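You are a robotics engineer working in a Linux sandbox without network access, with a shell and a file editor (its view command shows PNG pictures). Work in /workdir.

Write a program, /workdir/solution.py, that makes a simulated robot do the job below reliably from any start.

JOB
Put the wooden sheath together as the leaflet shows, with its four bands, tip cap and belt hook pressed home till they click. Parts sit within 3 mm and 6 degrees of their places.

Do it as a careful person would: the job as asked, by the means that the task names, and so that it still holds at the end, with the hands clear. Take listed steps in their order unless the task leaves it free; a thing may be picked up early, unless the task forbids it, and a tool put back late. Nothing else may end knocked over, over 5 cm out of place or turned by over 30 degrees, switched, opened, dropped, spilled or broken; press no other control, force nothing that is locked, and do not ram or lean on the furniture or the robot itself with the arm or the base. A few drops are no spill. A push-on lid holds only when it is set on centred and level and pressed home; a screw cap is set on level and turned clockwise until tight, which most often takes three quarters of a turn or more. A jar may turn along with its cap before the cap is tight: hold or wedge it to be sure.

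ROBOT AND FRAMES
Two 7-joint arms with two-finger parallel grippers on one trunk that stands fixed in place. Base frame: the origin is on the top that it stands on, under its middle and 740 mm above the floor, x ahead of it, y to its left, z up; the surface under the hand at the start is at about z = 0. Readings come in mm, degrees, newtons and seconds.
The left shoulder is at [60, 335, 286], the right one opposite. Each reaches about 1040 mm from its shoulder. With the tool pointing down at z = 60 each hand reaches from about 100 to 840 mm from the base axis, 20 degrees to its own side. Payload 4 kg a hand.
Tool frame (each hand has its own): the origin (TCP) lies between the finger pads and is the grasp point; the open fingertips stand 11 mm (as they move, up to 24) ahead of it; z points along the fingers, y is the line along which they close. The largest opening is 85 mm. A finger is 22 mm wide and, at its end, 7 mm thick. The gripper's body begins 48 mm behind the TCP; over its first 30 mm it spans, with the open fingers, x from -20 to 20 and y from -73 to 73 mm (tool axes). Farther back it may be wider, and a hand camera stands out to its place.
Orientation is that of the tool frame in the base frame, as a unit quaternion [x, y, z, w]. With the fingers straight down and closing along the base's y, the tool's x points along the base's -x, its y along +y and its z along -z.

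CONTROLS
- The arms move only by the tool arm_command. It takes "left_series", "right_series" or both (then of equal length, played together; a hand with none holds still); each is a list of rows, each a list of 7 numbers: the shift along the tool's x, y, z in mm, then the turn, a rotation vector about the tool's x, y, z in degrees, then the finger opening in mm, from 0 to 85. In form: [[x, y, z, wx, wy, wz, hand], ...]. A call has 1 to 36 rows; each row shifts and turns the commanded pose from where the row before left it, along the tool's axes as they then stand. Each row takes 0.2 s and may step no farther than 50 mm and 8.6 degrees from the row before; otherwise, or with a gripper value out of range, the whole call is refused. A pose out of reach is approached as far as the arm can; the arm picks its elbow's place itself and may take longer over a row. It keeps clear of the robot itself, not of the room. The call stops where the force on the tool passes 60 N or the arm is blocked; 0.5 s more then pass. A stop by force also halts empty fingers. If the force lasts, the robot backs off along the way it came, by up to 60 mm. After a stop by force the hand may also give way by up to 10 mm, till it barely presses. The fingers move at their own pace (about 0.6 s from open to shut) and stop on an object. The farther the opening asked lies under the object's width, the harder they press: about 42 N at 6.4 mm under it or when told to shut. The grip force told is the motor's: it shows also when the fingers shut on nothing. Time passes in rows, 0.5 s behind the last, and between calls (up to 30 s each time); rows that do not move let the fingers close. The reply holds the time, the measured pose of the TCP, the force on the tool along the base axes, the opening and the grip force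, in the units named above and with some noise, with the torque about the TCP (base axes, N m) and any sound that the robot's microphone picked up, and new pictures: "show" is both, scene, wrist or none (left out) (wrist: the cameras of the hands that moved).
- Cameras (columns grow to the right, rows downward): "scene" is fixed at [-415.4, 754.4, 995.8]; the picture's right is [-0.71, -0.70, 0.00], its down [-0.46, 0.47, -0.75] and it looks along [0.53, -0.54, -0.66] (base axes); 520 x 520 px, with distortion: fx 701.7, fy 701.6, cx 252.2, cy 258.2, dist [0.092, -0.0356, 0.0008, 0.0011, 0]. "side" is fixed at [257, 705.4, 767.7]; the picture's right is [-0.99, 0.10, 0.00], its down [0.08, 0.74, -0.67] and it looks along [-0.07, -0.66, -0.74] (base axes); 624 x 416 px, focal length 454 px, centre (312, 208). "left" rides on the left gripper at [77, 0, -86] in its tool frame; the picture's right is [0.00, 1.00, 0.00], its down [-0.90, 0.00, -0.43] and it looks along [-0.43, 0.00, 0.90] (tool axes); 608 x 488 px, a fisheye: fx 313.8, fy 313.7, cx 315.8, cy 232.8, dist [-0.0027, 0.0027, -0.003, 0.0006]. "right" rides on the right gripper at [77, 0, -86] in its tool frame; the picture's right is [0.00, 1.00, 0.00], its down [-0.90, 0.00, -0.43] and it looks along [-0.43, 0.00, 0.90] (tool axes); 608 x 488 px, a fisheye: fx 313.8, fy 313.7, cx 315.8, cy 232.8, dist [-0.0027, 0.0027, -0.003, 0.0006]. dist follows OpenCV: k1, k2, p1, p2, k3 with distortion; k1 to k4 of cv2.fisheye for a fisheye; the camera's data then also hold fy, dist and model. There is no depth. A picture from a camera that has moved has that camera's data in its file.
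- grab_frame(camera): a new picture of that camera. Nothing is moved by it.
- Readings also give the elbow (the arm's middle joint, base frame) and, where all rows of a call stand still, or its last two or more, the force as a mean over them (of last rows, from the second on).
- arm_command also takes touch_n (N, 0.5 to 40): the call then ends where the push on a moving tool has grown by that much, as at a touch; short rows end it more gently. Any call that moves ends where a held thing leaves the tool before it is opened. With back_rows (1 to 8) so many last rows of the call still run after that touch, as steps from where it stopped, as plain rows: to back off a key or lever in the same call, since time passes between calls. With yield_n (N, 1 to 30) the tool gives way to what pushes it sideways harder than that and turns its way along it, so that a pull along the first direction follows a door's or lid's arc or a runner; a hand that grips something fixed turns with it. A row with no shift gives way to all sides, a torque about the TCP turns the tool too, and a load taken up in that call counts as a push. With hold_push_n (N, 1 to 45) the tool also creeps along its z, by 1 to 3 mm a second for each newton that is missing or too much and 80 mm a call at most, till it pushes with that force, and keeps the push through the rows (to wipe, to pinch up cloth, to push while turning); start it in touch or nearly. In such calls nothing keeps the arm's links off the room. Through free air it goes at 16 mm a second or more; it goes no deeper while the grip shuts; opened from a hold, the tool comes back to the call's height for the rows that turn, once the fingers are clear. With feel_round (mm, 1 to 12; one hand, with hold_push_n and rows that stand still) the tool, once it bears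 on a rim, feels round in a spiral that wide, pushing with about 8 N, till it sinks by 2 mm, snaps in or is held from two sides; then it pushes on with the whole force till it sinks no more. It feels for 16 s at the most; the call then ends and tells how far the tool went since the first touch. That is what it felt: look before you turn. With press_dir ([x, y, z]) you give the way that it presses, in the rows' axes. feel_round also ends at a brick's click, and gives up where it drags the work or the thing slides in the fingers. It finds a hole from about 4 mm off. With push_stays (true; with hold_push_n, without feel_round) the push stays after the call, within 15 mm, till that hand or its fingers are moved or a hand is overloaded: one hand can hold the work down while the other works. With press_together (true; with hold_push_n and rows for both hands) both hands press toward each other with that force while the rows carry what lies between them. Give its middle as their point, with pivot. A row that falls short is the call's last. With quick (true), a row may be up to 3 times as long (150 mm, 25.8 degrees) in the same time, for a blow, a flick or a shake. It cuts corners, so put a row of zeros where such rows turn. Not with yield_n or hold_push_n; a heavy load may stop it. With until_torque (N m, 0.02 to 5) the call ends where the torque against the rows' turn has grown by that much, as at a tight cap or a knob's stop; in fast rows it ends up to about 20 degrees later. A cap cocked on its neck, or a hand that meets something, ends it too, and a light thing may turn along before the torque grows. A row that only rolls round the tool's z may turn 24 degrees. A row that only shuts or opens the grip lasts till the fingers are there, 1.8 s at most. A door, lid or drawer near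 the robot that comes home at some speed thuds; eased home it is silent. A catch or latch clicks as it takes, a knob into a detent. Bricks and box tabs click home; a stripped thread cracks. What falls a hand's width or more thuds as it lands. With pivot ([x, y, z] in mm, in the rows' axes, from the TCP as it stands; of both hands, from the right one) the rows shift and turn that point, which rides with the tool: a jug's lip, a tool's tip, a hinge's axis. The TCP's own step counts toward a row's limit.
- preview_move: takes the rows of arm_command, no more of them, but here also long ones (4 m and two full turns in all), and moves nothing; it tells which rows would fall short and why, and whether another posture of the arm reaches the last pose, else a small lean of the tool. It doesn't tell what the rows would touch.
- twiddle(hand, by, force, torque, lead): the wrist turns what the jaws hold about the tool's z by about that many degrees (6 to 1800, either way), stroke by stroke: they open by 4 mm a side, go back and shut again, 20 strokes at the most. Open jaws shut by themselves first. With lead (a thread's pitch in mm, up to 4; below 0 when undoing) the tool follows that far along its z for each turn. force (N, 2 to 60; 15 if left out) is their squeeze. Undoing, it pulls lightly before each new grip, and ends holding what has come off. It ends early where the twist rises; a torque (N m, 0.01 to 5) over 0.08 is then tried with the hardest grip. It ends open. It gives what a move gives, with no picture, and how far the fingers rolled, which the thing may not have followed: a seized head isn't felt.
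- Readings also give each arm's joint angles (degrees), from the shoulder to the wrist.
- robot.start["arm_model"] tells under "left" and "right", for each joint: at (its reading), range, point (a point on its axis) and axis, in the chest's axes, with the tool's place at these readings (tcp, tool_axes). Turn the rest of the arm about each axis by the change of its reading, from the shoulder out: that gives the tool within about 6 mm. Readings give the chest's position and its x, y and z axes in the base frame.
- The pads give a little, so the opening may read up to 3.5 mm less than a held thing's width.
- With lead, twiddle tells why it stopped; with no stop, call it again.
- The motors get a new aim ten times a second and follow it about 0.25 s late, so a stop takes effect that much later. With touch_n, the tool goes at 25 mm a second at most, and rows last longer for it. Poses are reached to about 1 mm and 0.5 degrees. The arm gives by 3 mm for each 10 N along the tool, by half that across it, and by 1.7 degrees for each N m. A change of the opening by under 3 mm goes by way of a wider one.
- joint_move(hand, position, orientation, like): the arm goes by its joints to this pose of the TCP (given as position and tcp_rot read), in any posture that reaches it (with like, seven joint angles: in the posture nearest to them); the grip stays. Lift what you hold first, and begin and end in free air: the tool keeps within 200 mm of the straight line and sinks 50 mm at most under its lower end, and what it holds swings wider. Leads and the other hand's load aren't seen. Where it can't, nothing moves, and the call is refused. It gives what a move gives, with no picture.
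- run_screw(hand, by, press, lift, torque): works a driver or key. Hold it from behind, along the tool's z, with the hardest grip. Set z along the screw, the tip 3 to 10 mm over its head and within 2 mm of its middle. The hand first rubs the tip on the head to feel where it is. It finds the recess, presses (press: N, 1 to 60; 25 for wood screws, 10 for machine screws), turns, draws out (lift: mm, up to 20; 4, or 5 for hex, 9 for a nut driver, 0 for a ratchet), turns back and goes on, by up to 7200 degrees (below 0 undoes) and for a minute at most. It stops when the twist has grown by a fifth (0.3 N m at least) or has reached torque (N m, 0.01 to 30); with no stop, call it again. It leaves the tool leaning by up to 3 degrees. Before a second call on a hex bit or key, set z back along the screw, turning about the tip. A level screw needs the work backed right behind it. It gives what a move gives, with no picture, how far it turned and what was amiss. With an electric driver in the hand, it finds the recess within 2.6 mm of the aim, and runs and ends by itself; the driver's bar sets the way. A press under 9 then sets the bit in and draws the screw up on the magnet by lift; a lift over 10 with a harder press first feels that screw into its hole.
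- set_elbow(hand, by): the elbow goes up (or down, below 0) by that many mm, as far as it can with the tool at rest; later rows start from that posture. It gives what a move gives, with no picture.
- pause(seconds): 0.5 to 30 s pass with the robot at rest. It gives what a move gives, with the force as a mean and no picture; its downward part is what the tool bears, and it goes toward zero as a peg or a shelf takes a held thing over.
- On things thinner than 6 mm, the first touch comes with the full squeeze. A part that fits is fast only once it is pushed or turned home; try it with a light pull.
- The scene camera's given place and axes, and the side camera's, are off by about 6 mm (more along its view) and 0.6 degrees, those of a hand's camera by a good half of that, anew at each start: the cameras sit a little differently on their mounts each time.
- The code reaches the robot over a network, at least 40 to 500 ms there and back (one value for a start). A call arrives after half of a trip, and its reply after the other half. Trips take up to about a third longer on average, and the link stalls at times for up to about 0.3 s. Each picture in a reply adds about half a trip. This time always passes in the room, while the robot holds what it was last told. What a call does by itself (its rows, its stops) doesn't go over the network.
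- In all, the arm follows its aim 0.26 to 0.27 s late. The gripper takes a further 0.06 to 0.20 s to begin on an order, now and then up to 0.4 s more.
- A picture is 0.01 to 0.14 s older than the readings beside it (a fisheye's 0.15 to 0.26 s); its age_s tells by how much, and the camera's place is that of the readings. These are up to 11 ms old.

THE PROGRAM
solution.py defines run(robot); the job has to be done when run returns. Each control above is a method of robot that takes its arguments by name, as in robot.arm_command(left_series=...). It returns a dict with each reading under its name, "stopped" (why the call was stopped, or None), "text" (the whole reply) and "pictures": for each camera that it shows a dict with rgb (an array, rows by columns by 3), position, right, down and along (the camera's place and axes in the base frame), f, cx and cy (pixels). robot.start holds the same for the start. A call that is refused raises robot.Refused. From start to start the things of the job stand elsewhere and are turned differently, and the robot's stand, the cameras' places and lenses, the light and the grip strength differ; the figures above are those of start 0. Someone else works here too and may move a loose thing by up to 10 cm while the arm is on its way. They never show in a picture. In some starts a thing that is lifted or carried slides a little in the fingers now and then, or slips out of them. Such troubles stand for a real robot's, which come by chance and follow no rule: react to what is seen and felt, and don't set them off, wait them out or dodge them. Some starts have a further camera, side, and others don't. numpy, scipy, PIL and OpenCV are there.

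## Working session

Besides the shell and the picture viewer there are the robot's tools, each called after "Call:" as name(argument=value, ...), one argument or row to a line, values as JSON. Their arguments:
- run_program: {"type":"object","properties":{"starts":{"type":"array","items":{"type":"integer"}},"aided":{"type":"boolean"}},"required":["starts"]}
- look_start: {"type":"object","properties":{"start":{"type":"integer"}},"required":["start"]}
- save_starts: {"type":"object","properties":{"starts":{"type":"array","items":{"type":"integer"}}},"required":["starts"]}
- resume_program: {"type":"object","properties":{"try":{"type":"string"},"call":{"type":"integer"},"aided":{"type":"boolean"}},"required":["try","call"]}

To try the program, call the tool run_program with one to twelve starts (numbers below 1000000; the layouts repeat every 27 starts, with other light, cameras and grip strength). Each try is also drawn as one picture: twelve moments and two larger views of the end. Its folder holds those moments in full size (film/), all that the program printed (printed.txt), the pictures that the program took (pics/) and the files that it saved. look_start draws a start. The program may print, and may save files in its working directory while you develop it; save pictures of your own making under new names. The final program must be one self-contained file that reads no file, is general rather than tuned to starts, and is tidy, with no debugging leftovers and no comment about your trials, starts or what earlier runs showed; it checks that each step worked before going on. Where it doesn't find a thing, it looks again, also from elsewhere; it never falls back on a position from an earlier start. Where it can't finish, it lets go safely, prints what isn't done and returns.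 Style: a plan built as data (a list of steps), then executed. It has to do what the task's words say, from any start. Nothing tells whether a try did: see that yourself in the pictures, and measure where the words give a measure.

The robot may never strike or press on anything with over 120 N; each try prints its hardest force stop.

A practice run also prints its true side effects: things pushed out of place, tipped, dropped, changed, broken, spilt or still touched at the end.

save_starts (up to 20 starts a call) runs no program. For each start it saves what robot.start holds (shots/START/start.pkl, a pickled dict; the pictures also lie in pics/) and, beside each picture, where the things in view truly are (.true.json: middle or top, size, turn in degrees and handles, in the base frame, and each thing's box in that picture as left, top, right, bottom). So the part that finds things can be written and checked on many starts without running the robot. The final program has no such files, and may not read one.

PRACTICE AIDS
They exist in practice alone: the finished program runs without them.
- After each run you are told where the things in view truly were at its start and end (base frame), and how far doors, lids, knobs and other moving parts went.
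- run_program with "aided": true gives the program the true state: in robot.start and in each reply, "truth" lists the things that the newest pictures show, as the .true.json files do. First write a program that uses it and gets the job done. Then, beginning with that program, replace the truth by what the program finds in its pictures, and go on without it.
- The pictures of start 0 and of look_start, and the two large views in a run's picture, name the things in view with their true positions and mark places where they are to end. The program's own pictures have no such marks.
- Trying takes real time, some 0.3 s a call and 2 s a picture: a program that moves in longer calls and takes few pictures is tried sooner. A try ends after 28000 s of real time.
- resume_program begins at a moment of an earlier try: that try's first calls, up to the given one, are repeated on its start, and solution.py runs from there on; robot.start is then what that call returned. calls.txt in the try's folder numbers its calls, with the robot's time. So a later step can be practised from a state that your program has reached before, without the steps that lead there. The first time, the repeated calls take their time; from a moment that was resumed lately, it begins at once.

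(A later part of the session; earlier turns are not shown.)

```bash
cd /workdir && cat src/50_arms.py src/55_holds.py
```

```text
# ---------------------------------------------------------------- the arms and the room they have

UPPER_ARM, FOREARM, LINK_RADIUS = 421.0, 314.0, 55.0
SPAN = 256.0, 718.0         # how near to the shoulder and how far from it the wrist can be
TWIST_LIMIT = 152.0         # of the two rolling wrist joints together
WIDE_OPEN = 85.0


def tips_ahead(opening):
    """How far the fingertips stand ahead of the TCP."""
    return np.sqrt(3600 - (opening / 2 - 5) ** 2) - 35.9


def grip_pose(point, yaw, lean, width, across=0.0):
    """The tool pose that brings the fingertips' edge, at across mm along the tool's x, to a point."""
    return shift(*point) @ pointing(yaw, lean) @ shift(-across, 0, -tips_ahead(width))


def finger_boxes(opening):
    tip, half = tips_ahead(opening), opening / 2
    one = [((-11, half, tip - 38), (11, half + 7, tip)),
           ((-11, half, tip - 44), (11, half + 13, tip - 6)),
           ((-15, half - 2, tip - 55), (15, half + 31, tip - 40))]
    return one + [((a[0], -b[1], a[2]), (b[0], -a[1], b[2])) for a, b in one]


def body_boxes(opening):
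    half = 62 + 11 * opening / WIDE_OPEN
    return [((-20, -half, -95), (20, half, -48)), ((-56, -20, -122), (-30, 20, -84)),
            ((37, -14, -130), (98, 14, -84)), ((30, -47, -170), (81, 47, -142)),
            ((-37, -37, -240), (37, 37, -100)), ((-48, -48, -355), (48, 48, -240))]


@functools.lru_cache(None)
def hand_skin(opening, closing_to):
    """Points on the fingers, all the way as they close, and points on the rest of the hand."""
    sweep = np.linspace(opening, closing_to, int(np.ceil(abs(opening - closing_to) / 24)) + 1)
    fingers = np.vstack([box_skin(*box, 7.5) for width in sweep for box in finger_boxes(width)])
    fingers = fingers[np.argsort(-fingers[:, 2])]
    fingers = fingers[np.unique((fingers / 3).round(), axis=0, return_index=True)[1]]
    body = np.vstack([box_skin(*box, 20 if box[0][2] > -150 else 40) for box in body_boxes(opening)])
    return fingers, body


def shoulder_of(side):
    return np.array([60.0, 335.0 * side, 286.0])


def elbow_of(side, tools, swivel):
    """Where the elbow is when it is swung outward by swivel degrees from its highest place."""
    line = wrist_of(tools) - shoulder_of(side)
    span, way = norm(line)[..., None], unit(line)
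    level = unit(np.cross(UP, way))
    out = np.cross(way, level) * np.cos(np.radians(swivel)) + side * level * np.sin(np.radians(swivel))
    along = (UPPER_ARM ** 2 - FOREARM ** 2 + span ** 2) / (2 * span)
    return shoulder_of(side) + way * along + out * np.sqrt(np.maximum(UPPER_ARM ** 2 - along ** 2, 0))


def posture(side, tools):
    """The wrist's distance from the shoulder, its bend and its twist."""
    wrist, ahead = wrist_of(tools), tools[..., :3, 2]
    forearm = unit(wrist - elbow_of(side, tools, 0))
    level = unit(np.cross(UP, wrist - shoulder_of(side)))
    carried = level - (dot(level, ahead) / (1 + dot(forearm, ahead)))[..., None] * (forearm + ahead)
    twist = np.arctan2(dot(carried, tools[..., :3, 0]), -dot(carried, tools[..., :3, 1]))
    bend = np.arccos(np.clip(dot(forearm, ahead), -1, 1))
    return norm(wrist - shoulder_of(side)), np.degrees(bend), np.degrees(twist)


def upper_arm_rise(side, tools):
    """The upper arm's angle above the level; near 90 the shoulder's joints line up and the elbow swings about."""
    line, upper = wrist_of(tools) - shoulder_of(side), elbow_of(side, tools, 0) - shoulder_of(side)
    return np.degrees(np.arctan2(upper[..., 2], dot(upper[..., :2], unit(line[..., :2]))))


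def strain(side, tools):
    """Near 0 where the arm is at ease, growing toward its limits."""
    span, bend, twist = posture(side, tools)
    return (np.maximum(0, SPAN[0] + 40 - span) / 40 + np.maximum(0, span - SPAN[1] + 40) / 40
            + np.maximum(0, 20 - bend) / 20 + (twist / TWIST_LIMIT) ** 4)


def own_stand():
    """The post in the robot's middle and the two arms' columns."""
    post = [prism(circle(50), 0, 50), corners((-110, -30, 0), (70, 30, 110)), prism(circle(22) - (3, 0), 0, 220), prism(circle(30) - (45, 0), 0, 900)]
    return post + [prism(circle(52) + (60, 335 * side), 0, 360) for side in (1, -1)]


class Room:
    """The heights of all that stands on the table, and the wall behind it."""

    CORNER, SIZE, MARGINS = np.array([-250.0, -750.0]), 1500, (1.5, 8.0)

    def __init__(self, solids, wall):
        self.wall_normal, self.wall_distance = wall
        self.heights = np.zeros((2, self.SIZE, self.SIZE), np.float32)
        for solid in sorted(solids + own_stand(), key=lambda s: s[:, 2].max()):
            for heights, margin in zip(self.heights, self.MARGINS):
                grown = (solid[:, None, :2] + circle(margin, 8)).reshape(-1, 2) - self.CORNER
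                outline = cv2.convexHull((grown[:, ::-1] * 8).round().astype(np.int32))
                cv2.fillConvexPoly(heights, outline, float(solid[:, 2].max()), shift=3)

    def gap(self, points, wide=True):
        """How far each set of points stays above everything."""
        cells = np.clip(points[..., :2] - self.CORNER + 0.5, 0, self.SIZE - 1).astype(np.int32)
        return (points[..., 2] - self.heights[int(wide)][cells[..., 0], cells[..., 1]]).min(-1)

    def wall_gap(self, points):
        return self.wall_distance - points @ self.wall_normal

    def in_reach(self, side, tools):
        span, bend, twist = posture(side, tools)
        return ((span > SPAN[0]) & (span < SPAN[1]) & (bend < 108) & (np.abs(twist) < TWIST_LIMIT)
                & (upper_arm_rise(side, tools) < 78) & (self.wall_gap(elbow_of(side, tools, 22)) > LINK_RADIUS))

    def hand_gaps(self, tools, opening, closing_to):
        """The fingers' height above things with the narrow and the wide margin, and the body's."""
        fingers, body = (placed(tools, skin) for skin in hand_skin(round(opening), round(closing_to)))
        free = np.minimum(self.wall_gap(body).min(-1), self.wall_gap(fingers).min(-1)) > 15
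        return self.gap(fingers, wide=False), self.gap(fingers), np.where(free, self.gap(body), -1.0)


def link_line(a, b, count=8):
    return a[..., None, :] + (b - a)[..., None, :] * np.linspace(0, 1, count)[:, None]


class Arm:
    """Another arm as an obstacle."""

    def __init__(self, side, tool, opening, elbow=None):
        elbow = elbow_of(side, tool, 15) if elbow is None else elbow
        self.hand = cKDTree(placed(tool, np.vstack(hand_skin(round(opening), round(opening)))))
        self.links = cKDTree(np.vstack([link_line(shoulder_of(side), elbow, 16), link_line(elbow, wrist_of(tool), 12)]))

    def gap(self, side, tools, opening):
        """How near an arm with these tool poses comes to this one."""
        def nearest(tree, points):
            return np.minimum(tree.query(points, distance_upper_bound=200)[0].min(-1), 200)

        fingers, body = hand_skin(round(opening), round(opening))
        skin = placed(tools, np.vstack([fingers[::6], body[::2]]))
        elbows = elbow_of(side, tools, 15)
        links = np.concatenate([link_line(shoulder_of(side), elbows), link_line(elbows, wrist_of(tools))], -2)
        return np.min([nearest(self.hand, skin), nearest(self.links, skin) - LINK_RADIUS,
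                       nearest(self.hand, links) - LINK_RADIUS, nearest(self.links, links) - 2 * LINK_RADIUS], 0)


def sketch_ways(side, start, goal):
    """Ways from one tool pose to another, as stances: up, across and down. The lowest and straightest come first."""
    first, last = to_stance(start), to_stance(goal)
    short = wrap(last[3] - first[3])
    chance = np.random.default_rng(0)
    detours = [None, (400, 60 * side, 0.5), (420, 260 * side, 0.5), (540, 0, 0.5), (330, -100 * side, 0.5)]
    detours += [(chance.uniform(200, 600), side * chance.uniform(-200, 450), chance.uniform()) for _ in range(25)]
    for detour in detours:
        for level, swing in itertools.product((0, 75, 110, 160, 230, 310, 380), (short, short - 360 * np.sign(short))):
            end = np.r_[last[:3], first[3] + swing, last[4:]]
            across = [np.r_[s[:2], max(s[2], level), s[3:]] for s in (first, end)]
            if detour:
                part_way = across[0] + (across[1] - across[0]) * detour[2]
                across.insert(1, np.r_[detour[:2], part_way[2:4], 0, 0])
            if level == 0 or level > min(first[2], last[2]):
                yield [first, *across, end]


def free_ways(room, other, side, start, goal, opening, load=None, headroom=18.0):
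    """Those of the ways on which the arm stays in its range and clear of everything."""
    at_start, at_goal = other.gap(side, np.array([start, goal]), opening)
    arm_gap = min(at_start - 4, max(at_goal - 4, 4), 25)
    for way in sketch_ways(side, start, goal):
        whole = np.vstack([[start], blend(way, 25, 8)])
        span, bend, twist = posture(side, whole)
        elbow_gap, rise = room.wall_gap(elbow_of(side, whole, 22)), upper_arm_rise(side, whole)
        limits = [(np.abs(twist), TWIST_LIMIT + 8), (-span, 4 - SPAN[0]), (span, SPAN[1] + 4), (bend, 112),
                  (-elbow_gap, -LINK_RADIUS), (rise, 83)]
        if np.abs(np.diff(twist)).max() > 90 or any(value.max() > max(limit, value[0] + 3) for value, limit in limits):
            continue
        high = blend([way[1], *way[1:-1]], 14, 5)
        _, fingers, body = room.hand_gaps(high, opening, opening)
        if fingers.min() < headroom or body.min() < headroom / 2:
            continue
        if load is not None and room.gap(placed(high, load)).min() < headroom / 2:
            continue
        if other.gap(side, whole, opening).min() > arm_gap:
            yield way


# ---------------------------------------------------------------- driving the robot

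class Hand:
    """One hand: its readings, its moves and its pictures."""

    def __init__(self, rig, name, side):
        self.rig, self.name, self.side = rig, name, side
        self.opening = WIDE_OPEN
        self.mount = inverse(self.tool) @ View(rig.reply["pictures"][name]).pose      # the camera in the tool's frame
        self.load = None                        # the thing in the fingers
        self.grasp, self.gripped = None, 0.0    # how they took it, and how wide it was then

    def reading(self, what):
        return np.array(self.rig.reply[f"{self.name}_{what}"], float)

    @property
    def tool(self):
        pose = shift(*self.reading("position"))
        pose[:3, :3] = Rotation.from_quat(self.reading("tcp_rot")).as_matrix()
        return pose

    pose = tool

    @property
    def width(self):
        return float(self.reading("gripper_width"))

    @property
    def other(self):
        return next(hand for hand in self.rig.hands if hand is not self)

    def has_load(self):
        return self.load is not None and self.width > self.gripped - 2.5

    def as_obstacle(self):
        return Arm(self.side, self.tool, self.width, self.reading("elbow"))

    def rows(self, tools):
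        steps = inverse(np.vstack([[self.tool], tools[:-1]])) @ tools
        return [[*map(float, to_six(step)), float(self.opening)] for step in steps]

    def line_to(self, goal, step=25.0):
        first, last = to_stance(self.tool), to_stance(goal)
        last[3] = first[3] + wrap(last[3] - first[3])
        return blend([first, last], step, 6)

    def move(self, goal, step=25.0, **how):
        """Go straight to a tool pose; tells whether the move was stopped."""
        return self.rig.play({self: self.line_to(goal, step)}, **how)

    def rise(self, by, step=25.0, **how):
        return self.move(shift(z=by) @ self.tool, step, **how)

    def settle(self, goal, within=0.4, step=25.0):
        """Go to a tool pose and take out what is left of the error; the arm's joints stick a little, so it may take some goes."""
        aim = goal
        for attempt in range(8):
            if self.move(aim, step, still=1):
                raise Trouble(f"the {self.name} hand was stopped")
            error = to_six(inverse(self.tool) @ goal)
            if norm(error[:3] * (1, 1, 0.6)) < within + 0.07 * attempt and norm(error[3:]) < 0.6:
                return
            aim = self.tool @ from_six(0.7 * error)
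        if norm(error[:3]) > 2.5:
            raise Trouble(f"the {self.name} hand fell short of its aim")

    def ease(self):
        """Give way to what pushes on the hand, till hardly any force is left."""
        self.move(self.tool, still=2)
        for _ in range(4):
            force = self.reading("mean force")
            if norm(force) < 1.6:
                return
            self.move(shift(*0.6 * force) @ self.tool, 1.0, still=3)

    def grip(self, opening):
        self.opening = opening
        self.rig.play({self: self.tool[None]}, still=3)

    def can_follow(self, way):
        tools = blend(way, 60, 20)
        tools = tools[np.unique(np.linspace(0, len(tools) - 1, 36).round().astype(int))]
        return "fall short" not in self.rig.robot.preview_move(**{f"{self.name}_series": self.rows(tools)})["text"]

    def follow(self, way, room):
        """Drive along a way, in legs between which the elbow is kept up and off the wall; tells if it arrived."""
        tools = blend(way, 28 if self.load else 45, 8)
        leg = 6 if room.wall_gap(shoulder_of(self.side)) < 250 else 14
        for i in range(0, len(tools), leg):
            if self.rig.play({self: tools[i:i + leg]}, still=int(i + leg >= len(tools))):
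                raise Trouble(f"the {self.name} arm was stopped on its way")
            self.tuck_elbow(room)
            if norm(self.tool[:3, 3] - tools[i:i + leg][-1, :3, 3]) > 8:
                return False
        return True

    def tuck_elbow(self, room):
        elbow = self.reading("elbow")
        below = elbow_of(self.side, self.tool, 0)[2] - elbow[2]
        if below > (10 if room.wall_gap(elbow) < LINK_RADIUS + 70 else 40):
            self.rig.take(self.rig.robot.set_elbow(hand=self.name, by=float(below)))

    def picture(self):
        return View(self.rig.robot.grab_frame(camera=self.name)["pictures"][self.name], self)


class Rig:
    """The robot: both hands, its newest readings and what it has heard."""

    def __init__(self, robot):
        self.robot, self.reply = robot, robot.start
        self.clicks = self.pops = 0         # how often a part was heard to snap home, and to come loose
        self.hands = Hand(self, "left", 1), Hand(self, "right", -1)

    def take(self, reply):
        self.reply = reply
        heard = " ".join(re.findall(r"heard:(.*)", reply["text"]))
        self.clicks, self.pops = self.clicks + heard.count("snap"), self.pops + heard.count("pop")
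        return reply["stopped"]

    def play(self, ways, still=0, **how):
        """Move hands through tool poses, together; tells why they were stopped, if they were."""
        series = {f"{hand.name}_series": hand.rows(tools) + [[0.0] * 6 + [float(hand.opening)]] * still
                  for hand, tools in ways.items()}
        for i in range(0, max(map(len, series.values())), 36):
            stopped = self.take(self.robot.arm_command(**{k: rows[i:i + 36] for k, rows in series.items()}, **how))
            if stopped:
                return stopped
        return None
# ---------------------------------------------------------------- ways to hold each part

@dataclass(eq=False)
class Hold:
    """Where the tool is in a part's frame, how wide the part is there, and how much less good this is than the best."""
    pose: np.ndarray
    width: float
    cost: float = 0.0


def low_corner(x, z, yaw, lean, width):
    """The tool pose whose fingertips have their lower corner at this x and z."""
    return grip_pose((x, 0, z), yaw, lean, width, 11 * np.sign(lean))


def centred(x, z, yaw, lean, width):
    """The tool pose whose fingertips have their middle at this x, and their lower corner at this z."""
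    return grip_pose((x, 0, z + 11 * abs(np.sin(np.radians(lean)))), yaw, lean, width)


def upright_holds(places, bottom, width, leans=(0, -15, 15, -30, 30)):
    """Holds across y from above, for some places along x; width tells how wide the part is at each."""
    return [Hold(centred(x + np.cos(np.radians(yaw)) * lean / 10, bottom, yaw, lean, width(x)), width(x), abs(lean) / 30 + abs(x - places[0]) / 60)
            for x in places for yaw in (0, 180) for lean in leans]


def tumbling_holds(frame, half_x, half_z, width):
    """Holds across a box's y, slanted so that it can be taken lying on one side and put down on the next."""
    holds = []
    for quarter, yaw in itertools.product(range(4), (0, 180)):
        long, high = (half_z, half_x) if quarter % 2 else (half_x, half_z)
        inward = (long - 1.5 - 22 * np.cos(np.radians(32))) * np.cos(np.radians(yaw))
        holds.append(Hold(frame @ turn(y=90 * quarter) @ low_corner(inward, 1.5 - high, yaw, 32, width), width, 1.5))
    return holds


def brass_holds(shape, length, width, height):
    """The first hold is the one for threading: the hand leans toward the sheath's tip, with its camera underneath."""
    middle = shape.middle[0]
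    frame = shift(middle)
    holds = ([Hold(frame @ centred(min(3, 15 - middle), 2.2 - height / 2, 180, WORK_LEAN, width), width)]
             + upright_holds([middle], 3 - height / 2, lambda x: width, ALL_LEANS)
             + tumbling_holds(frame, length / 2, height / 2, width)[:4]
             + tumbling_holds(frame @ turn(x=90), length / 2, width / 2, height)[:4])
    every_way = [Hold(look @ hold.pose, hold.width, hold.cost) for look in shape.looks for hold in holds]
    return [every_way[i] for i in sorted(np.unique([hold.pose.round(2) + 0.0 for hold in every_way], axis=0, return_index=True)[1])]


def peg_holds():
    """For a standing peg; for one that lies and is to be stood up; and for one that lies and is only to be moved."""
    lying = turn(y=-90)
    return ([Hold(grip_pose((0, 0, 1.5), 0, 0, 6, 6.5), 6)]
            + [Hold(low_corner(-np.sign(lean) * inward, 0.6, 0, lean, 6), 6, abs(lean) / 25 + 0.5 * (lean < 0) + (size > 30))
               for size, inward in ((15, 4.0), (30, 2.5), (45, 0.0)) for lean in (size, -size)]
            + [Hold(lying @ low_corner(4.6, -2.4, 0, -60, 6), 6, 1.0), Hold(lying @ centred(5, -2.3, 0, 0, 6), 6, 0.5)]
            + [Hold(lying @ low_corner(-lean / 20, -2.4, 0, lean, 6), 6, 2.0) for lean in (-30, 30)])


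def wood_width(x):
    return 2 * half_width(x)


WORK_LEAN = 25.0
ALL_LEANS = 0, -15, 15, -30, 30, -45, 45
HOLDS = {
    PEG: peg_holds(),
    BACK: upright_holds([150, 118], 1.5, wood_width),
    FRONT: upright_holds([150, 118, 180], 3.0, wood_width),
    SHEATH: upright_holds([115, 166], 1.5, wood_width),
    CAP: brass_holds(CAP, 35, 36, 25),
    HOOK: upright_holds([0], 2.0, lambda x: 18, ALL_LEANS) + tumbling_holds(shift(8.2, 0, 4.4) @ turn(z=90), 8.8, 13, 49.6),
    **{band: brass_holds(band, 15, *size) for band, size in zip(BANDS, [(58, 32), (53, 30), (48, 28), (43, 26.5)])},
}
```

```bash
cd /workdir && cat src/60_bench.py src/65_survey.py
```

```text
# ---------------------------------------------------------------- the bench: what is where, and getting there

CAMERA_AT = np.array([77.0, 0.0, -86.0])                # in the tool's frame
GAZE = np.array([-np.sin(0.27), 0.0, np.cos(0.27)])     # the middle of what the fingers leave free
YAWS = np.arange(-180, 180, 15.0)
HOVER = 45.0                                            # how far over a grasp the hand waits and looks


class Bench:
    """The robot at its table, and what it knows of the things there."""

    def __init__(self, robot):
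        self.rig = Rig(robot)
        self.hands = self.rig.hands
        self.active = self.hands[0]
        self.body, self.front, self.hook = Thing(BACK), Thing(FRONT), Thing(HOOK)
        self.pegs = [Thing(PEG) for _ in HOLES]
        self.brass = [Thing(shape) for shape in (*BANDS, CAP)]
        self.leaflet, self.plate = Thing(LEAFLET), Thing(PLATE)
        self.things = [self.body, self.front, self.hook, *self.pegs, *self.brass, self.plate]
        self.wall, self.parks, self.parked_arms = None, {}, {}
        self.setbacks = []          # hands and tool poses that led to trouble, each with what it costs to try again
        self.blocked = None         # a thing that the fingers could not get at
        self.surveyed = self.stand_chosen = self.inspected = False

    def known(self, without=None):
        """The things whose place is known, less one thing or hand and all that moves with it."""
        gone = [without or self] + [thing for thing in self.things if thing.lost]
        return [thing for thing in self.things if not any(map(thing.moves_with, gone))]

    def room(self, without=None):
        solids = [solid for thing in self.known(without) for solid in thing.solids()]
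        return Room(solids + [placed(self.leaflet.pose, solid) for solid in LEAFLET_SOLIDS], self.wall)

    def note_leaflet(self, pose):
        """The leaflet stands before the wall, which runs along the table; the hands wait clear of both."""
        self.leaflet.pose = pose
        normal = turn(z=90 * round(heading(pose) / 90))[:3, 1]
        self.wall = normal, max((placed(pose, LEAFLET_SOLIDS[0]) @ normal).max(), 410.0)
        room = self.room()
        for hand in self.hands:
            wrists = [(490, 420, 0), (450, 540, 0), (470, 150, -60), (460, 110, -60), (440, 60, -60)]
            tools = np.array([shift(x, y * hand.side, 655) @ pointing(180, lean) @ shift(z=WRIST_TO_TCP) for x, y, lean in wrists])
            free = room.in_reach(hand.side, tools) & (room.hand_gaps(tools, WIDE_OPEN, WIDE_OPEN)[2] > 0)
            self.parks[hand] = tools[free.argmax()]
            self.parked_arms[hand] = Arm(hand.side, self.parks[hand], WIDE_OPEN)

    def travel(self, hand, goal):
        """Bring a hand to a tool pose through free air; tells whether there was a way."""
        room, opening = self.room(hand), hand.width if hand.load else max(hand.width, hand.opening)
        load = [placed(inverse(hand.tool) @ thing.pose, thing.shape.skin) for thing in self.known() if thing.moves_with(hand)]
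        ways = free_ways(room, hand.other.as_obstacle(), hand.side, hand.tool, goal, opening, np.vstack(load) if load else None)
        for way in itertools.islice(ways, 0, 18, 3):
            if hand.can_follow(way):
                return hand.follow(way, room)
        return False

    def park(self, hand):
        if norm(hand.tool[:3, 3] - self.parks[hand][:3, 3]) < 20 or self.travel(hand, self.parks[hand]):
            return
        if not (self.travel(hand.other, self.parks[hand.other]) and self.travel(hand, self.parks[hand])):
            raise Trouble(f"the {hand.name} hand found no way to its waiting place")

    def go(self, hand, goal):
        """Travel with the other hand out of the way, unless it is at work too."""
        if not hand.other.load:
            self.park(hand.other)
        self.active = hand
        return self.travel(hand, goal)

    def hover(self, hand, tool):
        """Bring a hand over a tool pose; where there is no way, that pose is avoided from then on."""
        if not self.go(hand, shift(z=HOVER) @ tool):
            self.setbacks.append((hand, tool, 30))
            raise NoWay(f"the {hand.name} hand found no free way")

    def other_arm(self, hand):
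        return hand.other.as_obstacle() if hand.other.load else self.parked_arms[hand.other]

    def look(self, target, distance, lean=-15.0, yaw=None, hands=None, headroom=40.0):
        """Take a picture of a point from about this distance, lean and yaw; None if no hand gets there."""
        room, options = self.room(), []
        stances = np.array(list(itertools.product(YAWS, (-45, -30, -15, 0, 15, 30))), float)
        tools = np.array([shift(*target) @ pointing(*stance) for stance in stances]) @ shift(*-(CAMERA_AT + distance * GAZE))
        sight = link_line(placed(tools, CAMERA_AT[None])[:, 0], target + (0, 0, 45), 20)
        for hand in hands or [hand for hand in self.hands if not hand.load]:
            cost = np.abs(stances[:, 1] - lean) / 15 + strain(hand.side, tools) + 1.2 * (hand is not self.active)
            if yaw is None:
                cost += np.abs(wrap(stances[:, 0] - to_stance(hand.tool)[3])) / 150
            else:
                cost += np.abs(wrap(2 * (stances[:, 0] - yaw[0])) / 2 if yaw[1] else wrap(stances[:, 0] - yaw[0])) / 20
            good = np.flatnonzero(room.in_reach(hand.side, tools) & (room.gap(sight) > 0))
            options += [(cost[i], hand.side, i) for i in good]
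        failures = 0
        for _, side, i in sorted(options):
            hand = self.hands[side < 0]
            _, fingers, body = room.hand_gaps(tools[i], WIDE_OPEN, WIDE_OPEN)
            if min(fingers, body) < 20 or tools[i, 2, 3] < headroom + 20 or self.other_arm(hand).gap(side, tools[i], WIDE_OPEN) < 35:
                continue
            if self.go(hand, tools[i]):
                return hand.picture()
            failures += 1
            if failures > 4:
                break
        return None
# ---------------------------------------------------------------- looking the table over

SURE = 0.53         # the least score at which a thing counts as recognised


def find_room(bench):
    """Find the leaflet, and with it the wall, before any wide move; if need be the hands rise and look round."""
    hands = {hand.name: hand for hand in bench.hands}
    views = [View(picture, hands.get(name)) for name, picture in bench.rig.robot.start["pictures"].items()]
    rolls = {hand: min(-50, 50, key=lambda roll: abs(posture(hand.side, hand.tool @ turn(z=roll))[2])) for hand in bench.hands}
    for _ in range(5):
        pose = find_leaflet(views)
        if pose is not None:
            return bench.note_leaflet(pose)
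        for hand in bench.hands:
            hand.rise(max(330 - hand.tool[2, 3], 0))
            hand.move(hand.tool @ turn(z=rolls[hand]), still=1)
            views.append(hand.picture())
    raise Trouble("the leaflet is not in sight")


def sweep(bench, spots, distance=380.0):
    views = [bench.look(np.array([x, y, 0.0]), distance) for x, y in spots]
    return [view for view in views if view]


def table_spots(bench):
    """Points to look at so that the whole table is seen, in a zigzag along the wall."""
    normal = bench.wall[0]
    if abs(normal[0]) > 0.5:
        return np.array([(x, y) for k, y in enumerate((400, 130, -130, -400)) for x in (380, 130)[::(-1) ** k]])
    return np.array([(x, normal[1] * y) for k, x in enumerate((130, 380, 630, 880)) for y in (60, -190)[::(-1) ** k]])


def calibrate_camera(bench, hand):
    normal = bench.wall[0]
    middle = np.array([330.0, -30 * hand.side, 0]) if abs(normal[0]) > 0.5 else np.array([420.0, -100 * normal[1], 0])
    for spot in (middle, middle + (-70, 120 * hand.side, 0)):
        toward = np.degrees(np.arctan2(*(shoulder_of(hand.side) - spot)[1::-1]))
        stances = [(-110, -15, 230, (0, 70)), (-60, 15, 190, (-60, 0)), (0, -15, 190, (0, -90)),
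                   (0, -15, 190, (0, 90)), (60, 15, 230, (60, 0)), (110, -15, 190, (0, -70))]
        views = [bench.look(spot + placed(turn(z=toward), (*aside, 0)), distance, lean, (toward + yaw, False), [hand])
                 for yaw, lean, distance, aside in stances]
        if calibrate(hand, [view for view in views if view], spot) >= 35:
            return


def missing(things):
    return [thing for thing in things if thing.lost]


def find_halves(bench, views):
    halves, wrong = [thing for thing in (bench.body, bench.front) if thing in bench.things], []
    for _ in range(3):
        guess = find_half(views, [bench.leaflet, *bench.known(), *wrong], 13 if bench.body.shape is BACK else 22) if missing(halves) else None
        view = guess is not None and bench.look(placed(guess, BACK.middle), 240, yaw=(heading(guess) + 90, True))
        if not view:
            return
        rated = []
        for half in halves:
            riders = [Thing(thing.shape, guess @ thing.seat) for thing in bench.things if thing.carrier is half]
            pose, support = fit(half.shape, shift(z=rest_height(bench, half)) @ guess, [view], reaches=(12, 8, 5, 3, 2), others=riders)
            rated.append((support + 0.3 * pits_seen(view, half.shape, pose), support, half, pose))
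        _, support, half, pose = max(rated, key=lambda entry: entry[0])
        if support > 0.6:
            half.pose = pose
        else:
            wrong.append(Thing(BACK, guess))


def rest_height(bench, thing):
    """How far the bands on a thing keep it off the table."""
    return 1.8 * any(band.carrier is thing for band in bench.brass)


def from_the_side(bench, view, score, pose):
    """Which way the hook points shows only from its side."""
    middle = placed(pose, HOOK.middle)
    side = bench.look(middle, 175, 30, (heading(pose) + 90, True))
    return recognise([side, view], HOOK, middle, 0.0, bench.known()) if side else (score, pose)


def visit(bench, views, spots, shapes, floor, count):
    """Look closely at spots till so many showed one of the shapes; for each of those, every shape's score and pose."""
    found, spots = [], [spot for spot in spots if bench.wall[1] - spot @ bench.wall[0] > 20][:count + 6]
    while spots and len(found) < count:
        nearest = np.argmin([norm(spot - bench.active.tool[:3, 3]) for spot in spots[:count - len(found)]])
        spot = spots.pop(nearest)
        if any(norm(placed(results[0][1], shapes[0].middle) - spot) < 0.5 * np.ptp(shapes[0].points) for results in found):
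            continue
        view = bench.look(spot, 175) or bench.look(spot, 260)
        if view:
            results = [recognise([view, *views], shape, spot, floor, bench.known()) for shape in shapes]
            if shapes == [HOOK] and results[0][0] > SURE - 0.15:
                results = [from_the_side(bench, view, *results[0])]
            if shapes == [PEG] and not has_footing(bench, results[0][1][None, :3, 3], floor)[0]:
                continue
            if max(score for score, _ in results) > SURE + 0.08 * bool(floor):
                found.append(results)
    return found


def has_footing(bench, points, floor):
    """Whether small things at these points would stand on the back, clear of its holes, or else on the free table."""
    if not floor:
        return bench.room().gap(points[:, None] * (1, 1, 0) + circle(1.5, 4) @ np.eye(2, 3), wide=False) > -1
    x, y, _ = placed(inverse(bench.body.pose), points).T
    on_back = (x > -10) & (x < 338) & (y > -half_width(x) - 3) & (y < np.maximum(half_width(x), 42 - 0.5 * x) + 3)
    return on_back & (norm(np.c_[x, y][:, None] - HOLES).min(1) > 4.5)


def way_round(bench, thing, pose):
    """Of the poses that look the same, the one most like the thing's last; at first, the parts point the way the halves do."""
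    models = [thing] if thing.seat is not None else [other for other in (bench.leaflet, bench.body, bench.front) if not other.lost]
    return max((pose @ look for look in thing.shape.looks), key=lambda trial: sum((trial * model.pose)[:3, :3].sum() for model in models))


def find_kind(bench, views, things, z, radius, floor=0.0):
    """Find those of some like-coloured things that are missing."""
    things = missing(things)
    if not things:
        return
    shapes, colour = list(dict.fromkeys(thing.shape for thing in things)), things[0].shape.colour
    masks = [thing for thing in bench.known() if thing.shape.colour == colour or (shapes == [PEG] and not (floor and thing is bench.body))]
    masks += [Thing(PEG, bench.body.pose @ shift(*hole, 4)) for hole in HOLES if floor]
    spots = find_spots(views, colour, floor + z, radius, [bench.leaflet, *masks])
    if floor and spots:
        spots = list(np.array(spots)[has_footing(bench, np.array(spots), floor)])
    found = visit(bench, views, spots, shapes, floor, len(things))
    if not found:
        return
    results = [[result[shapes.index(thing.shape)] for result in found] for thing in things]
    scores = [[score + 0.3 * (thing.seat is not None and norm(thing.middle - placed(pose, thing.shape.middle)) < 5) for score, pose in row]
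              for thing, row in zip(things, results)]
    for i, j in zip(*linear_sum_assignment(scores, maximize=True)):
        if results[i][j][0] > SURE - 0.08:
            things[i].pose = way_round(bench, things[i], results[i][j][1])


def take_stock(bench, views):
    """Find whichever of the missing things these views show."""
    find_halves(bench, views)
    if bench.plate.lost and (pose := find_plate(views, [bench.leaflet, *bench.known()])) is not None:
        bench.plate.pose = pose
    find_kind(bench, views, bench.brass, 14, 15)
    find_kind(bench, views, [bench.hook], 15, 10)
    pegs = [peg for peg in bench.pegs if peg in bench.things]
    if bench.body.shape is BACK and not bench.body.lost:
        find_kind(bench, views, pegs, 8, 3.5, BACK_HEIGHT)
    find_kind(bench, views, pegs, 7, 3.5)


def survey(bench):
    """The first look at everything."""
    if bench.wall is None:
        find_room(bench)
    views = sweep(bench, table_spots(bench))
    for hand in sorted(bench.hands, key=lambda hand: hand is not bench.active):
        calibrate_camera(bench, hand)
    pose, support = fit(LEAFLET, bench.leaflet.pose, views, reaches=(8, 5, 3))
    if support > 0.3:
        bench.note_leaflet(pose)
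    take_stock(bench, views)
    bench.surveyed = True


def locate(bench, *things):
    """Make sure of knowing where things are: look where a missing one last was, then all over from two sets of places."""
    for thing in things:
        rounds = [table_spots(bench), table_spots(bench) + (70, -90)]
        if thing.lost and thing.seat is not None:
            rounds.insert(0, thing.middle[:2] + [(45, 45), (-45, -45)])
        for spots in rounds:
            if thing.lost:
                take_stock(bench, sweep(bench, spots, 330.0 if len(spots) < 3 else 380.0))
        if thing.lost:
            raise Trouble(f"the {thing.shape.name} is nowhere to be seen")


def look_at_body(bench, lean=-15.0):
    """A picture of the whole back or sheath from its side."""
    body = bench.body
    locate(bench, body)
    view = bench.look(body.middle, 220, lean, (heading(body.pose) + 90, True))
    if not view:
        raise Trouble(f"no hand got a view of the {body.shape.name}")
    confirm(bench, body, view)
    return view


def confirm(bench, thing, view):
    """Refine where a thing lies from a close view, which has to be the clearer the more it differs; else the thing counts as lost."""
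    others = [other for other in bench.known() if other is not thing]
    pose, support = fit(thing.shape, thing.pose, [view], others=others)
    moved = norm(placed(pose, thing.shape.middle) - thing.middle)
    if support < np.interp(moved, (2, 7), (0.35, 0.6)):
        thing.lose()
        raise Trouble(f"the {thing.shape.name} is not where it was")
    thing.pose = pose
```

```bash
cd /workdir && cat src/70_handling.py src/75_joining.py
```

```text
# ---------------------------------------------------------------- taking things up and putting them down

@dataclass(eq=False)
class Grasp:
    """A hand with one of a thing's holds, where the thing has a certain pose."""
    hand: Hand
    hold: Hold
    pose: np.ndarray
    opening: float = WIDE_OPEN
    cost: float = 0.0

    @property
    def tool(self):
        return self.pose @ self.hold.pose


def grasp_costs(bench, room, hand, tools, width):
    """What it costs to have a hand at each tool pose, round something so wide, and how far to open it there."""
    costs, openings = np.full(len(tools), np.inf), np.full(len(tools), width + 16)
    able = np.flatnonzero((tools[:, 2, 2] < -0.48) & (np.abs(tools[:, 2, 1]) < 0.05))
    able = able[room.in_reach(hand.side, tools[able]) & room.in_reach(hand.side, shift(z=HOVER) @ tools[able])]
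    effort = strain(hand.side, tools[able]) + 0.3 * (hand is not bench.active)
    marks = circle(60, 3) @ np.eye(2, 3)
    for other, tool, price in bench.setbacks:
        effort += price * (other is hand) * (norm(placed(tools[able], marks) - placed(tool, marks)).max(-1) < 25)
    for slack, price in ((16, 0.0), (8, 1.0)) if len(able) else ():
        narrow, wide, body = room.hand_gaps(tools[able], width + slack, width)
        cost = np.where((narrow > 0.2) & (body > 2), effort + price + 1.5 * (wide < 0) + ramp(body, 20, 0), np.inf)
        better = cost < costs[able]
        costs[able[better]], openings[able[better]] = cost[better], width + slack
    return costs, openings


def grasp_table(bench, room, shape, poses, pairs=None):
    """The easiest grasp for each hand and hold (the rows) at each of some poses (the columns), with the other arm parked."""
    turned, table = np.array(poses)[:, None] @ np.array(shape.twins), []
    for hand, hold in pairs or itertools.product(bench.hands, HOLDS[shape]):
        tools = (turned @ hold.pose).reshape(-1, 4, 4)
        costs, openings = grasp_costs(bench, room, hand, tools, hold.width)
        across = np.isfinite(costs) & (hand.side * wrist_of(tools)[:, 1] < 0)
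        if across.any():
            gaps = bench.parked_arms[hand.other].gap(hand.side, shift(z=HOVER) @ tools[across], hold.width + 16)
            costs[across] += np.where(gaps > 10, 2 * ramp(gaps, 50, 10), np.inf)
        costs, openings = costs.reshape(turned.shape[:2]), openings.reshape(turned.shape[:2])
        table.append([Grasp(hand, hold, turned[i, j], openings[i, j], costs[i, j] + hold.cost / 2) for i, j in enumerate(costs.argmin(1))])
    return table


def costs_of(grasps):
    return np.vectorize(lambda grasp: grasp.cost, otypes=[float])(grasps)


def ends_at(bench, thing, goals):
    """For each hand and hold, the easiest grasp with which a thing can be left at one of some poses."""
    return [min(row, key=lambda grasp: grasp.cost) for row in grasp_table(bench, bench.room(thing), thing.shape, goals)]


def stations(room, shape, count=5):
    """Poses on clear parts of the table's middle at which a thing may be put down for a while."""
    grid = table_grid((420, 0), 240, 30).reshape(-1, 3)
    clear = cv2.distanceTransform((room.heights[0] == 0).astype(np.uint8), cv2.DIST_L2, 3)[tuple((grid[:, :2] - room.CORNER).astype(int).T)]
    worth = np.minimum(clear, 70) - 0.08 * norm(grid - (380, 0, 0)) - 1000 * (room.wall_gap(grid) < 150)
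    rests, poses = [], []
    for rest in (rest @ shift(*shape.middle) @ look @ shift(*-shape.middle) for rest in shape.rests for look in shape.looks):
        if not any(np.allclose((rest @ twin)[2], other[2]) for twin in shape.twins for other in rests):
            rests.append(rest)
    for _ in range(count):
        spot = grid[worth.argmax()]
        worth -= 500 * (norm(grid - spot) < 110)
        poses += [shift(*spot) @ turn(z=yaw) @ rest for rest in rests for yaw in YAWS[::2]]
    poses = np.array(poses)
    return poses[room.gap(placed(poses, shape.skin)) > -0.5]


def plan_move(bench, thing, ends):
    """The grasp to take a thing with and the one to leave it with: one of its ends, or a station on the way there. None if there is no way."""
    room = bench.room(thing)
    takes, puts = [row[0] for row in grasp_table(bench, room, thing.shape, [thing.pose])], list(ends)
    values = costs_of(ends)
    if np.isinf(costs_of(takes).min()):
        return None
    if (costs_of(takes) + values).min() > 7 and len(poses := stations(room, thing.shape)):
        table = grasp_table(bench, room, thing.shape, poses)
        costs = costs_of(table)
        for _ in range(4):
            by_way_of = costs + (costs + values[:, None]).min(0) + 3
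            for row in np.flatnonzero(by_way_of.min(1) < values):
                values[row], puts[row] = by_way_of[row].min(), table[row][by_way_of[row].argmin()]
    totals = costs_of(takes) + values
    return None if np.isinf(totals.min()) else (takes[totals.argmin()], puts[totals.argmin()])


def close_on(bench, hand, thing, hold):
    """Come down on a thing from over it and grip it."""
    tool = thing.pose @ hold.pose
    if hand.move(shift(z=1.5) @ tool, 10, touch_n=5):
        bench.setbacks.append((hand, tool, 5))
        raise Trouble(f"the fingers met something on their way to the {thing.shape.name}")
    hand.settle(tool, 0.7)
    hand.grip(0.0)
    if abs(hand.width - hold.width + 0.5) > 2.5:
        if not mix_up(bench, thing, hand.width - hold.width) and not thing.carrier:
            thing.lose()
        raise Trouble(f"the fingers hold {hand.width:.0f} mm of the {thing.shape.name}, not {hold.width:.0f}")


def mix_up(bench, thing, excess):
    """A band that is a size or two off in the fingers is another of the bands; tells whether the two were swapped."""
    size = BANDS.index(thing.shape) - round(excess / 5) if thing.shape in BANDS else -1
    if not 0 <= size < len(BANDS) or thing.carrier or (other := bench.brass[size]).carrier or other is thing:
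        return False
    thing.seat, thing.lost, other.seat, other.lost = other.seat, other.lost, thing.seat, thing.lost
    return True


def take(bench, thing, grasp):
    """Look at a thing from close over it and grip it; the fingers centre it."""
    hand, thing.pose = grasp.hand, grasp.pose
    hand.opening = grasp.opening
    bench.hover(hand, grasp.tool)
    confirm(bench, thing, hand.picture())
    moved = norm(thing.middle - placed(grasp.pose, thing.shape.middle))
    if moved > 10:
        raise Trouble(f"the {thing.shape.name} has shifted")
    if moved > 2:
        hand.move(shift(z=HOVER) @ thing.pose @ grasp.hold.pose)
    close_on(bench, hand, thing, grasp.hold)
    thing.ride(hand)
    thing.seat = from_six(to_six(thing.seat @ grasp.hold.pose) * (1, 0, 1, 0, 1, 0)) @ inverse(grasp.hold.pose)
    hand.load, hand.gripped, hand.grasp = thing, hand.width, grasp


def lift(hand, by):
    if hand.rise(min(by, 6.0), 3) or hand.rise(by - 6, 12, still=1) or not hand.has_load():
        raise Trouble(f"the {hand.load.shape.name} did not come up")


def look_in_hand(bench, hand, views):
    """Find how a thing sits in the fingers, in which it may have slid or tipped."""
    thing = hand.load
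    others = [other for other in bench.known() if other.carrier and other is not thing]
    pose, support = fit(thing.shape, thing.pose, views, (0.5, 0.03, 0.1, 0.03, 1.0, 0.1), others=others, axes=hand.tool)
    if not hand.has_load() or (support < 0.25 and thing.shape is not PEG):
        raise Trouble(f"the {thing.shape.name} does not sit in the fingers as it should")
    if support > 0.3:
        thing.pose = pose


def let_go(hand, opening, carrier=None):
    hand.grip(opening)
    thing, hand.load = hand.load, None
    thing.ride(carrier)


def put_down(bench, grasp):
    hand, thing, pose = grasp.hand, grasp.hand.load, grasp.pose.copy()
    if thing is bench.body:
        pose[2, 3] = rest_height(bench, thing)
    tool = pose @ inverse(thing.seat)
    bench.hover(hand, tool)
    if hand.move(shift(z=3) @ tool, 10, touch_n=4):
        raise Trouble(f"the {thing.shape.name} met something on its way down")
    hand.settle(shift(z=2.5) @ tool, 1.0)
    hand.move(shift(z=-1 if thing is bench.body else -0.3) @ tool, 0.7, touch_n=6 if thing.shape.colour == "wood" else 2)
    let_go(hand, grasp.opening)
    thing.pose = pose
    hand.rise(HOVER, 12)


def fetch(bench, thing, ends):
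    """Get a thing into a hand, held as one of its ends needs, which is given; on the way it may be put down and taken anew."""
    for _ in range(12):
        if not (move := plan_move(bench, thing, ends)):
            break
        first, last = move
        try:
            take(bench, thing, first)
        except NoWay:
            continue
        lift(first.hand, HOVER)
        if last in ends:
            return last
        put_down(bench, last)
    bench.blocked = thing
    raise Trouble(f"no way was found to move the {thing.shape.name}")


def carry(bench, thing, goals):
    put_down(bench, fetch(bench, thing, ends_at(bench, thing, goals)))


def stow(bench, hand):
    """Put the held thing down on a clear part of the table."""
    room, shape = bench.room(hand.load), hand.load.shape
    grasps = grasp_table(bench, room, shape, stations(room, shape), [(hand, hand.grasp.hold)])[0]
    put_down(bench, min(grasps, key=lambda grasp: grasp.cost))


def make_room(bench):
    """Move the nearest thing away from one that the fingers cannot get at."""
    thing, bench.blocked = bench.blocked, None
    others = [other for other in bench.known(thing) if not other.carrier and other is not bench.plate]
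    gaps = [norm(placed(other.pose, other.shape.skin) - thing.middle).min() for other in others]
    if min(gaps, default=np.inf) > 70:
        return
    other = others[np.argmin(gaps)]
    room, steps = bench.room(other), table_grid((0, 0), 180, 15).reshape(-1, 3)
    poses = np.array([shift(*step + other.middle) @ turn(z=yaw) @ shift(*-other.middle) @ other.pose for step in steps for yaw in (0, -20, 20)])
    skins = placed(poses, thinned(other.shape.skin, 8))
    free = (room.gap(skins) > -0.5) & (room.wall_gap(skins).min(1) > 100) & (norm(skins - thing.middle).min(1) > max(min(gaps) + 25, 50))
    effort = norm(skins - placed(other.pose, thinned(other.shape.skin, 8))).max(1) + 0.6 * norm(skins.mean(1) - (400, 0, 0))
    if free.any():
        carry(bench, other, poses[free][np.argsort(effort[free])[:12]])
# ---------------------------------------------------------------- pegs, front and hook: what goes in from above

PEG_SEATS = [shift(x, y, 12) for x, y in HOLES]
FRONT_SEAT = shift(z=BACK_HEIGHT)
HOOK_SEAT = shift(SLOT_X, 0, BACK_HEIGHT + SLOT_Z)


def sink(bench, hand, seat, depth, force):
    """Lower the held part into its seat on the body; where it lands on a rim, try a little aside, and at last feel round."""
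    tool = bench.body.pose @ seat @ inverse(hand.load.seat)

    def is_in():
        if not hand.has_load():
            raise Trouble(f"the {hand.load.shape.name} slipped out of the fingers")
        return hand.tool[2, 3] - tool[2, 3] < 2.5

    if hand.move(shift(z=depth + 4) @ tool, 8, touch_n=4):
        raise Trouble(f"the {hand.load.shape.name} met something over its place")
    for aside in [(0, 0), *circle(1.0, 5)[[0, 2, 4, 1, 3]], (0, 0)]:
        hand.rise(max(tool[2, 3] + depth + 2 - hand.tool[2, 3], 0), 2)
        hand.settle(shift(*aside, depth + 2) @ tool, 0.35)
        hand.rise(-depth - 3, 1.5, touch_n=force / 2)
        if is_in():
            return
    down = [float(value) for value in -hand.tool[2, :3]]
    bench.rig.play({hand: hand.tool[None]}, still=2, hold_push_n=force, feel_round=4, press_dir=down)
    if not is_in():
        hand.rise(depth + 6, 5)
        raise Trouble(f"the {hand.load.shape.name} did not go in")


def bring_over(bench, thing, seats, aside=0.0):
    """Fetch a part, bring it over the easiest of some seats and look at it and the body from there; gives grasp and seat."""
    locate(bench, bench.body, thing)
    end = fetch(bench, thing, ends_at(bench, thing, [bench.body.pose @ seat for seat in seats]))
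    on_body = inverse(bench.body.pose) @ end.pose
    tools = [bench.body.pose @ shift(y=side * aside) @ on_body @ inverse(thing.seat) for side in (1, -1)]
    if not aside or not bench.go(end.hand, shift(z=HOVER) @ tools[1]):
        bench.hover(end.hand, tools[0])
    view = end.hand.picture()
    look_in_hand(bench, end.hand, [view])
    confirm(bench, bench.body, view)
    return end, on_body


def free_holes(bench):
    taken = [peg.seat[:3, 3] for peg in bench.pegs if peg.carrier is bench.body]
    return [seat for seat in PEG_SEATS if all(norm(seat[:3, 3] - place) > 5 for place in taken)]


def count_pegs(bench):
    """Look slantwise at the back, so that a peg's dark top shows beside its hole, and note which holes have one."""
    view, body = look_at_body(bench, 30), bench.body
    tops = placed(body.pose @ np.array(PEG_SEATS), prism(circle(1.2, 6), 6.5, 6.5))
    for seat, top, dark in zip(PEG_SEATS, tops, view.sample(view.share("dark"), tops).mean(1)):
        there = [peg for peg in bench.pegs if not peg.lost and norm(peg.middle - top.mean(0)) < 10]
        if there and dark < 0.25 and view.shows(top).all():
            there[0].lose()
        elif not there and dark > 0.7 and (lost := missing(bench.pegs)):
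            lost[0].carrier, lost[0].seat, lost[0].lost = body, seat, False


def set_peg(bench):
    """Put one more peg in: first those that stand about on the back, last those that lie or have to be looked for."""
    peg = min((peg for peg in bench.pegs if peg.carrier is not bench.body), key=lambda peg: (peg.lost, peg.lost or -peg.middle[2]))
    if peg.lost:
        count_pegs(bench)
    if peg.carrier is bench.body:
        return
    end, seat = bring_over(bench, peg, free_holes(bench))
    sink(bench, end.hand, seat, 7, 8)
    let_go(end.hand, end.opening, bench.body)
    peg.seat = seat
    end.hand.rise(HOVER, 12)


def set_front(bench):
    count_pegs(bench)
    if free_holes(bench):
        raise Trouble("a peg does not stand in its hole")
    end, seat = bring_over(bench, bench.front, [FRONT_SEAT], aside=65)
    end.hand.move(shift(z=HOVER) @ bench.body.pose @ seat @ inverse(bench.front.seat), 15)
    sink(bench, end.hand, seat, 9, 8)
    let_go(end.hand, end.opening, bench.body)
    end.hand.rise(HOVER, 12)
    bench.body.shape = SHEATH
    bench.things = [thing for thing in bench.things if thing.carrier is not bench.body]
    confirm(bench, bench.body, end.hand.picture())


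def press_down(hand, force):
    """Press down gently with up to this force and ease off again."""
    hand.rise(-12, 0.7, touch_n=force)
    hand.rise(max(hand.reading("force")[2], 0) / 3, 0.7)


def set_hook(bench):
    end, seat = bring_over(bench, bench.hook, [HOOK_SEAT])
    hand, hook, clicks = end.hand, bench.hook, bench.rig.clicks
    sink(bench, hand, seat, 9, 8)
    if bench.rig.clicks == clicks:
        press_down(hand, 10)
    let_go(hand, end.opening, bench.body)
    hook.seat = seat
    hook.clicked = hook.home = bench.rig.clicks > clicks
    hand.rise(HOVER, 12)


def press_hook(bench):
    """Press on the hook's back with the shut fingers."""
    look_over(bench)
    hook, room = bench.hook, bench.room()
    if hook.carrier is not bench.body:
        return
    tools = np.array([grip_pose(placed(hook.pose, (0, 0, 19)), yaw, lean, 0) for yaw in YAWS for lean in (0, -15, 15)])
    costs = np.array([grasp_costs(bench, room, hand, tools, 0)[0] + 3 * (1 + tools[:, 2, 2]) for hand in bench.hands])
    side, i = np.unravel_index(costs.argmin(), costs.shape)
    hand = bench.hands[side]
    hand.opening = 0.0
    bench.hover(hand, tools[i])
    confirm(bench, bench.body, hand.picture())
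    hand.settle(shift(z=2) @ tools[i], 0.7, 10)
    clicks = bench.rig.clicks
    press_down(hand, 12 if hook.clicked else 20)
    hand.rise(HOVER, 12)
    hook.clicked = hook.home = hook.clicked or bench.rig.clicks > clicks
    if not hook.home:
        hook.ride(None)
        raise Trouble("the belt hook did not click home")
```

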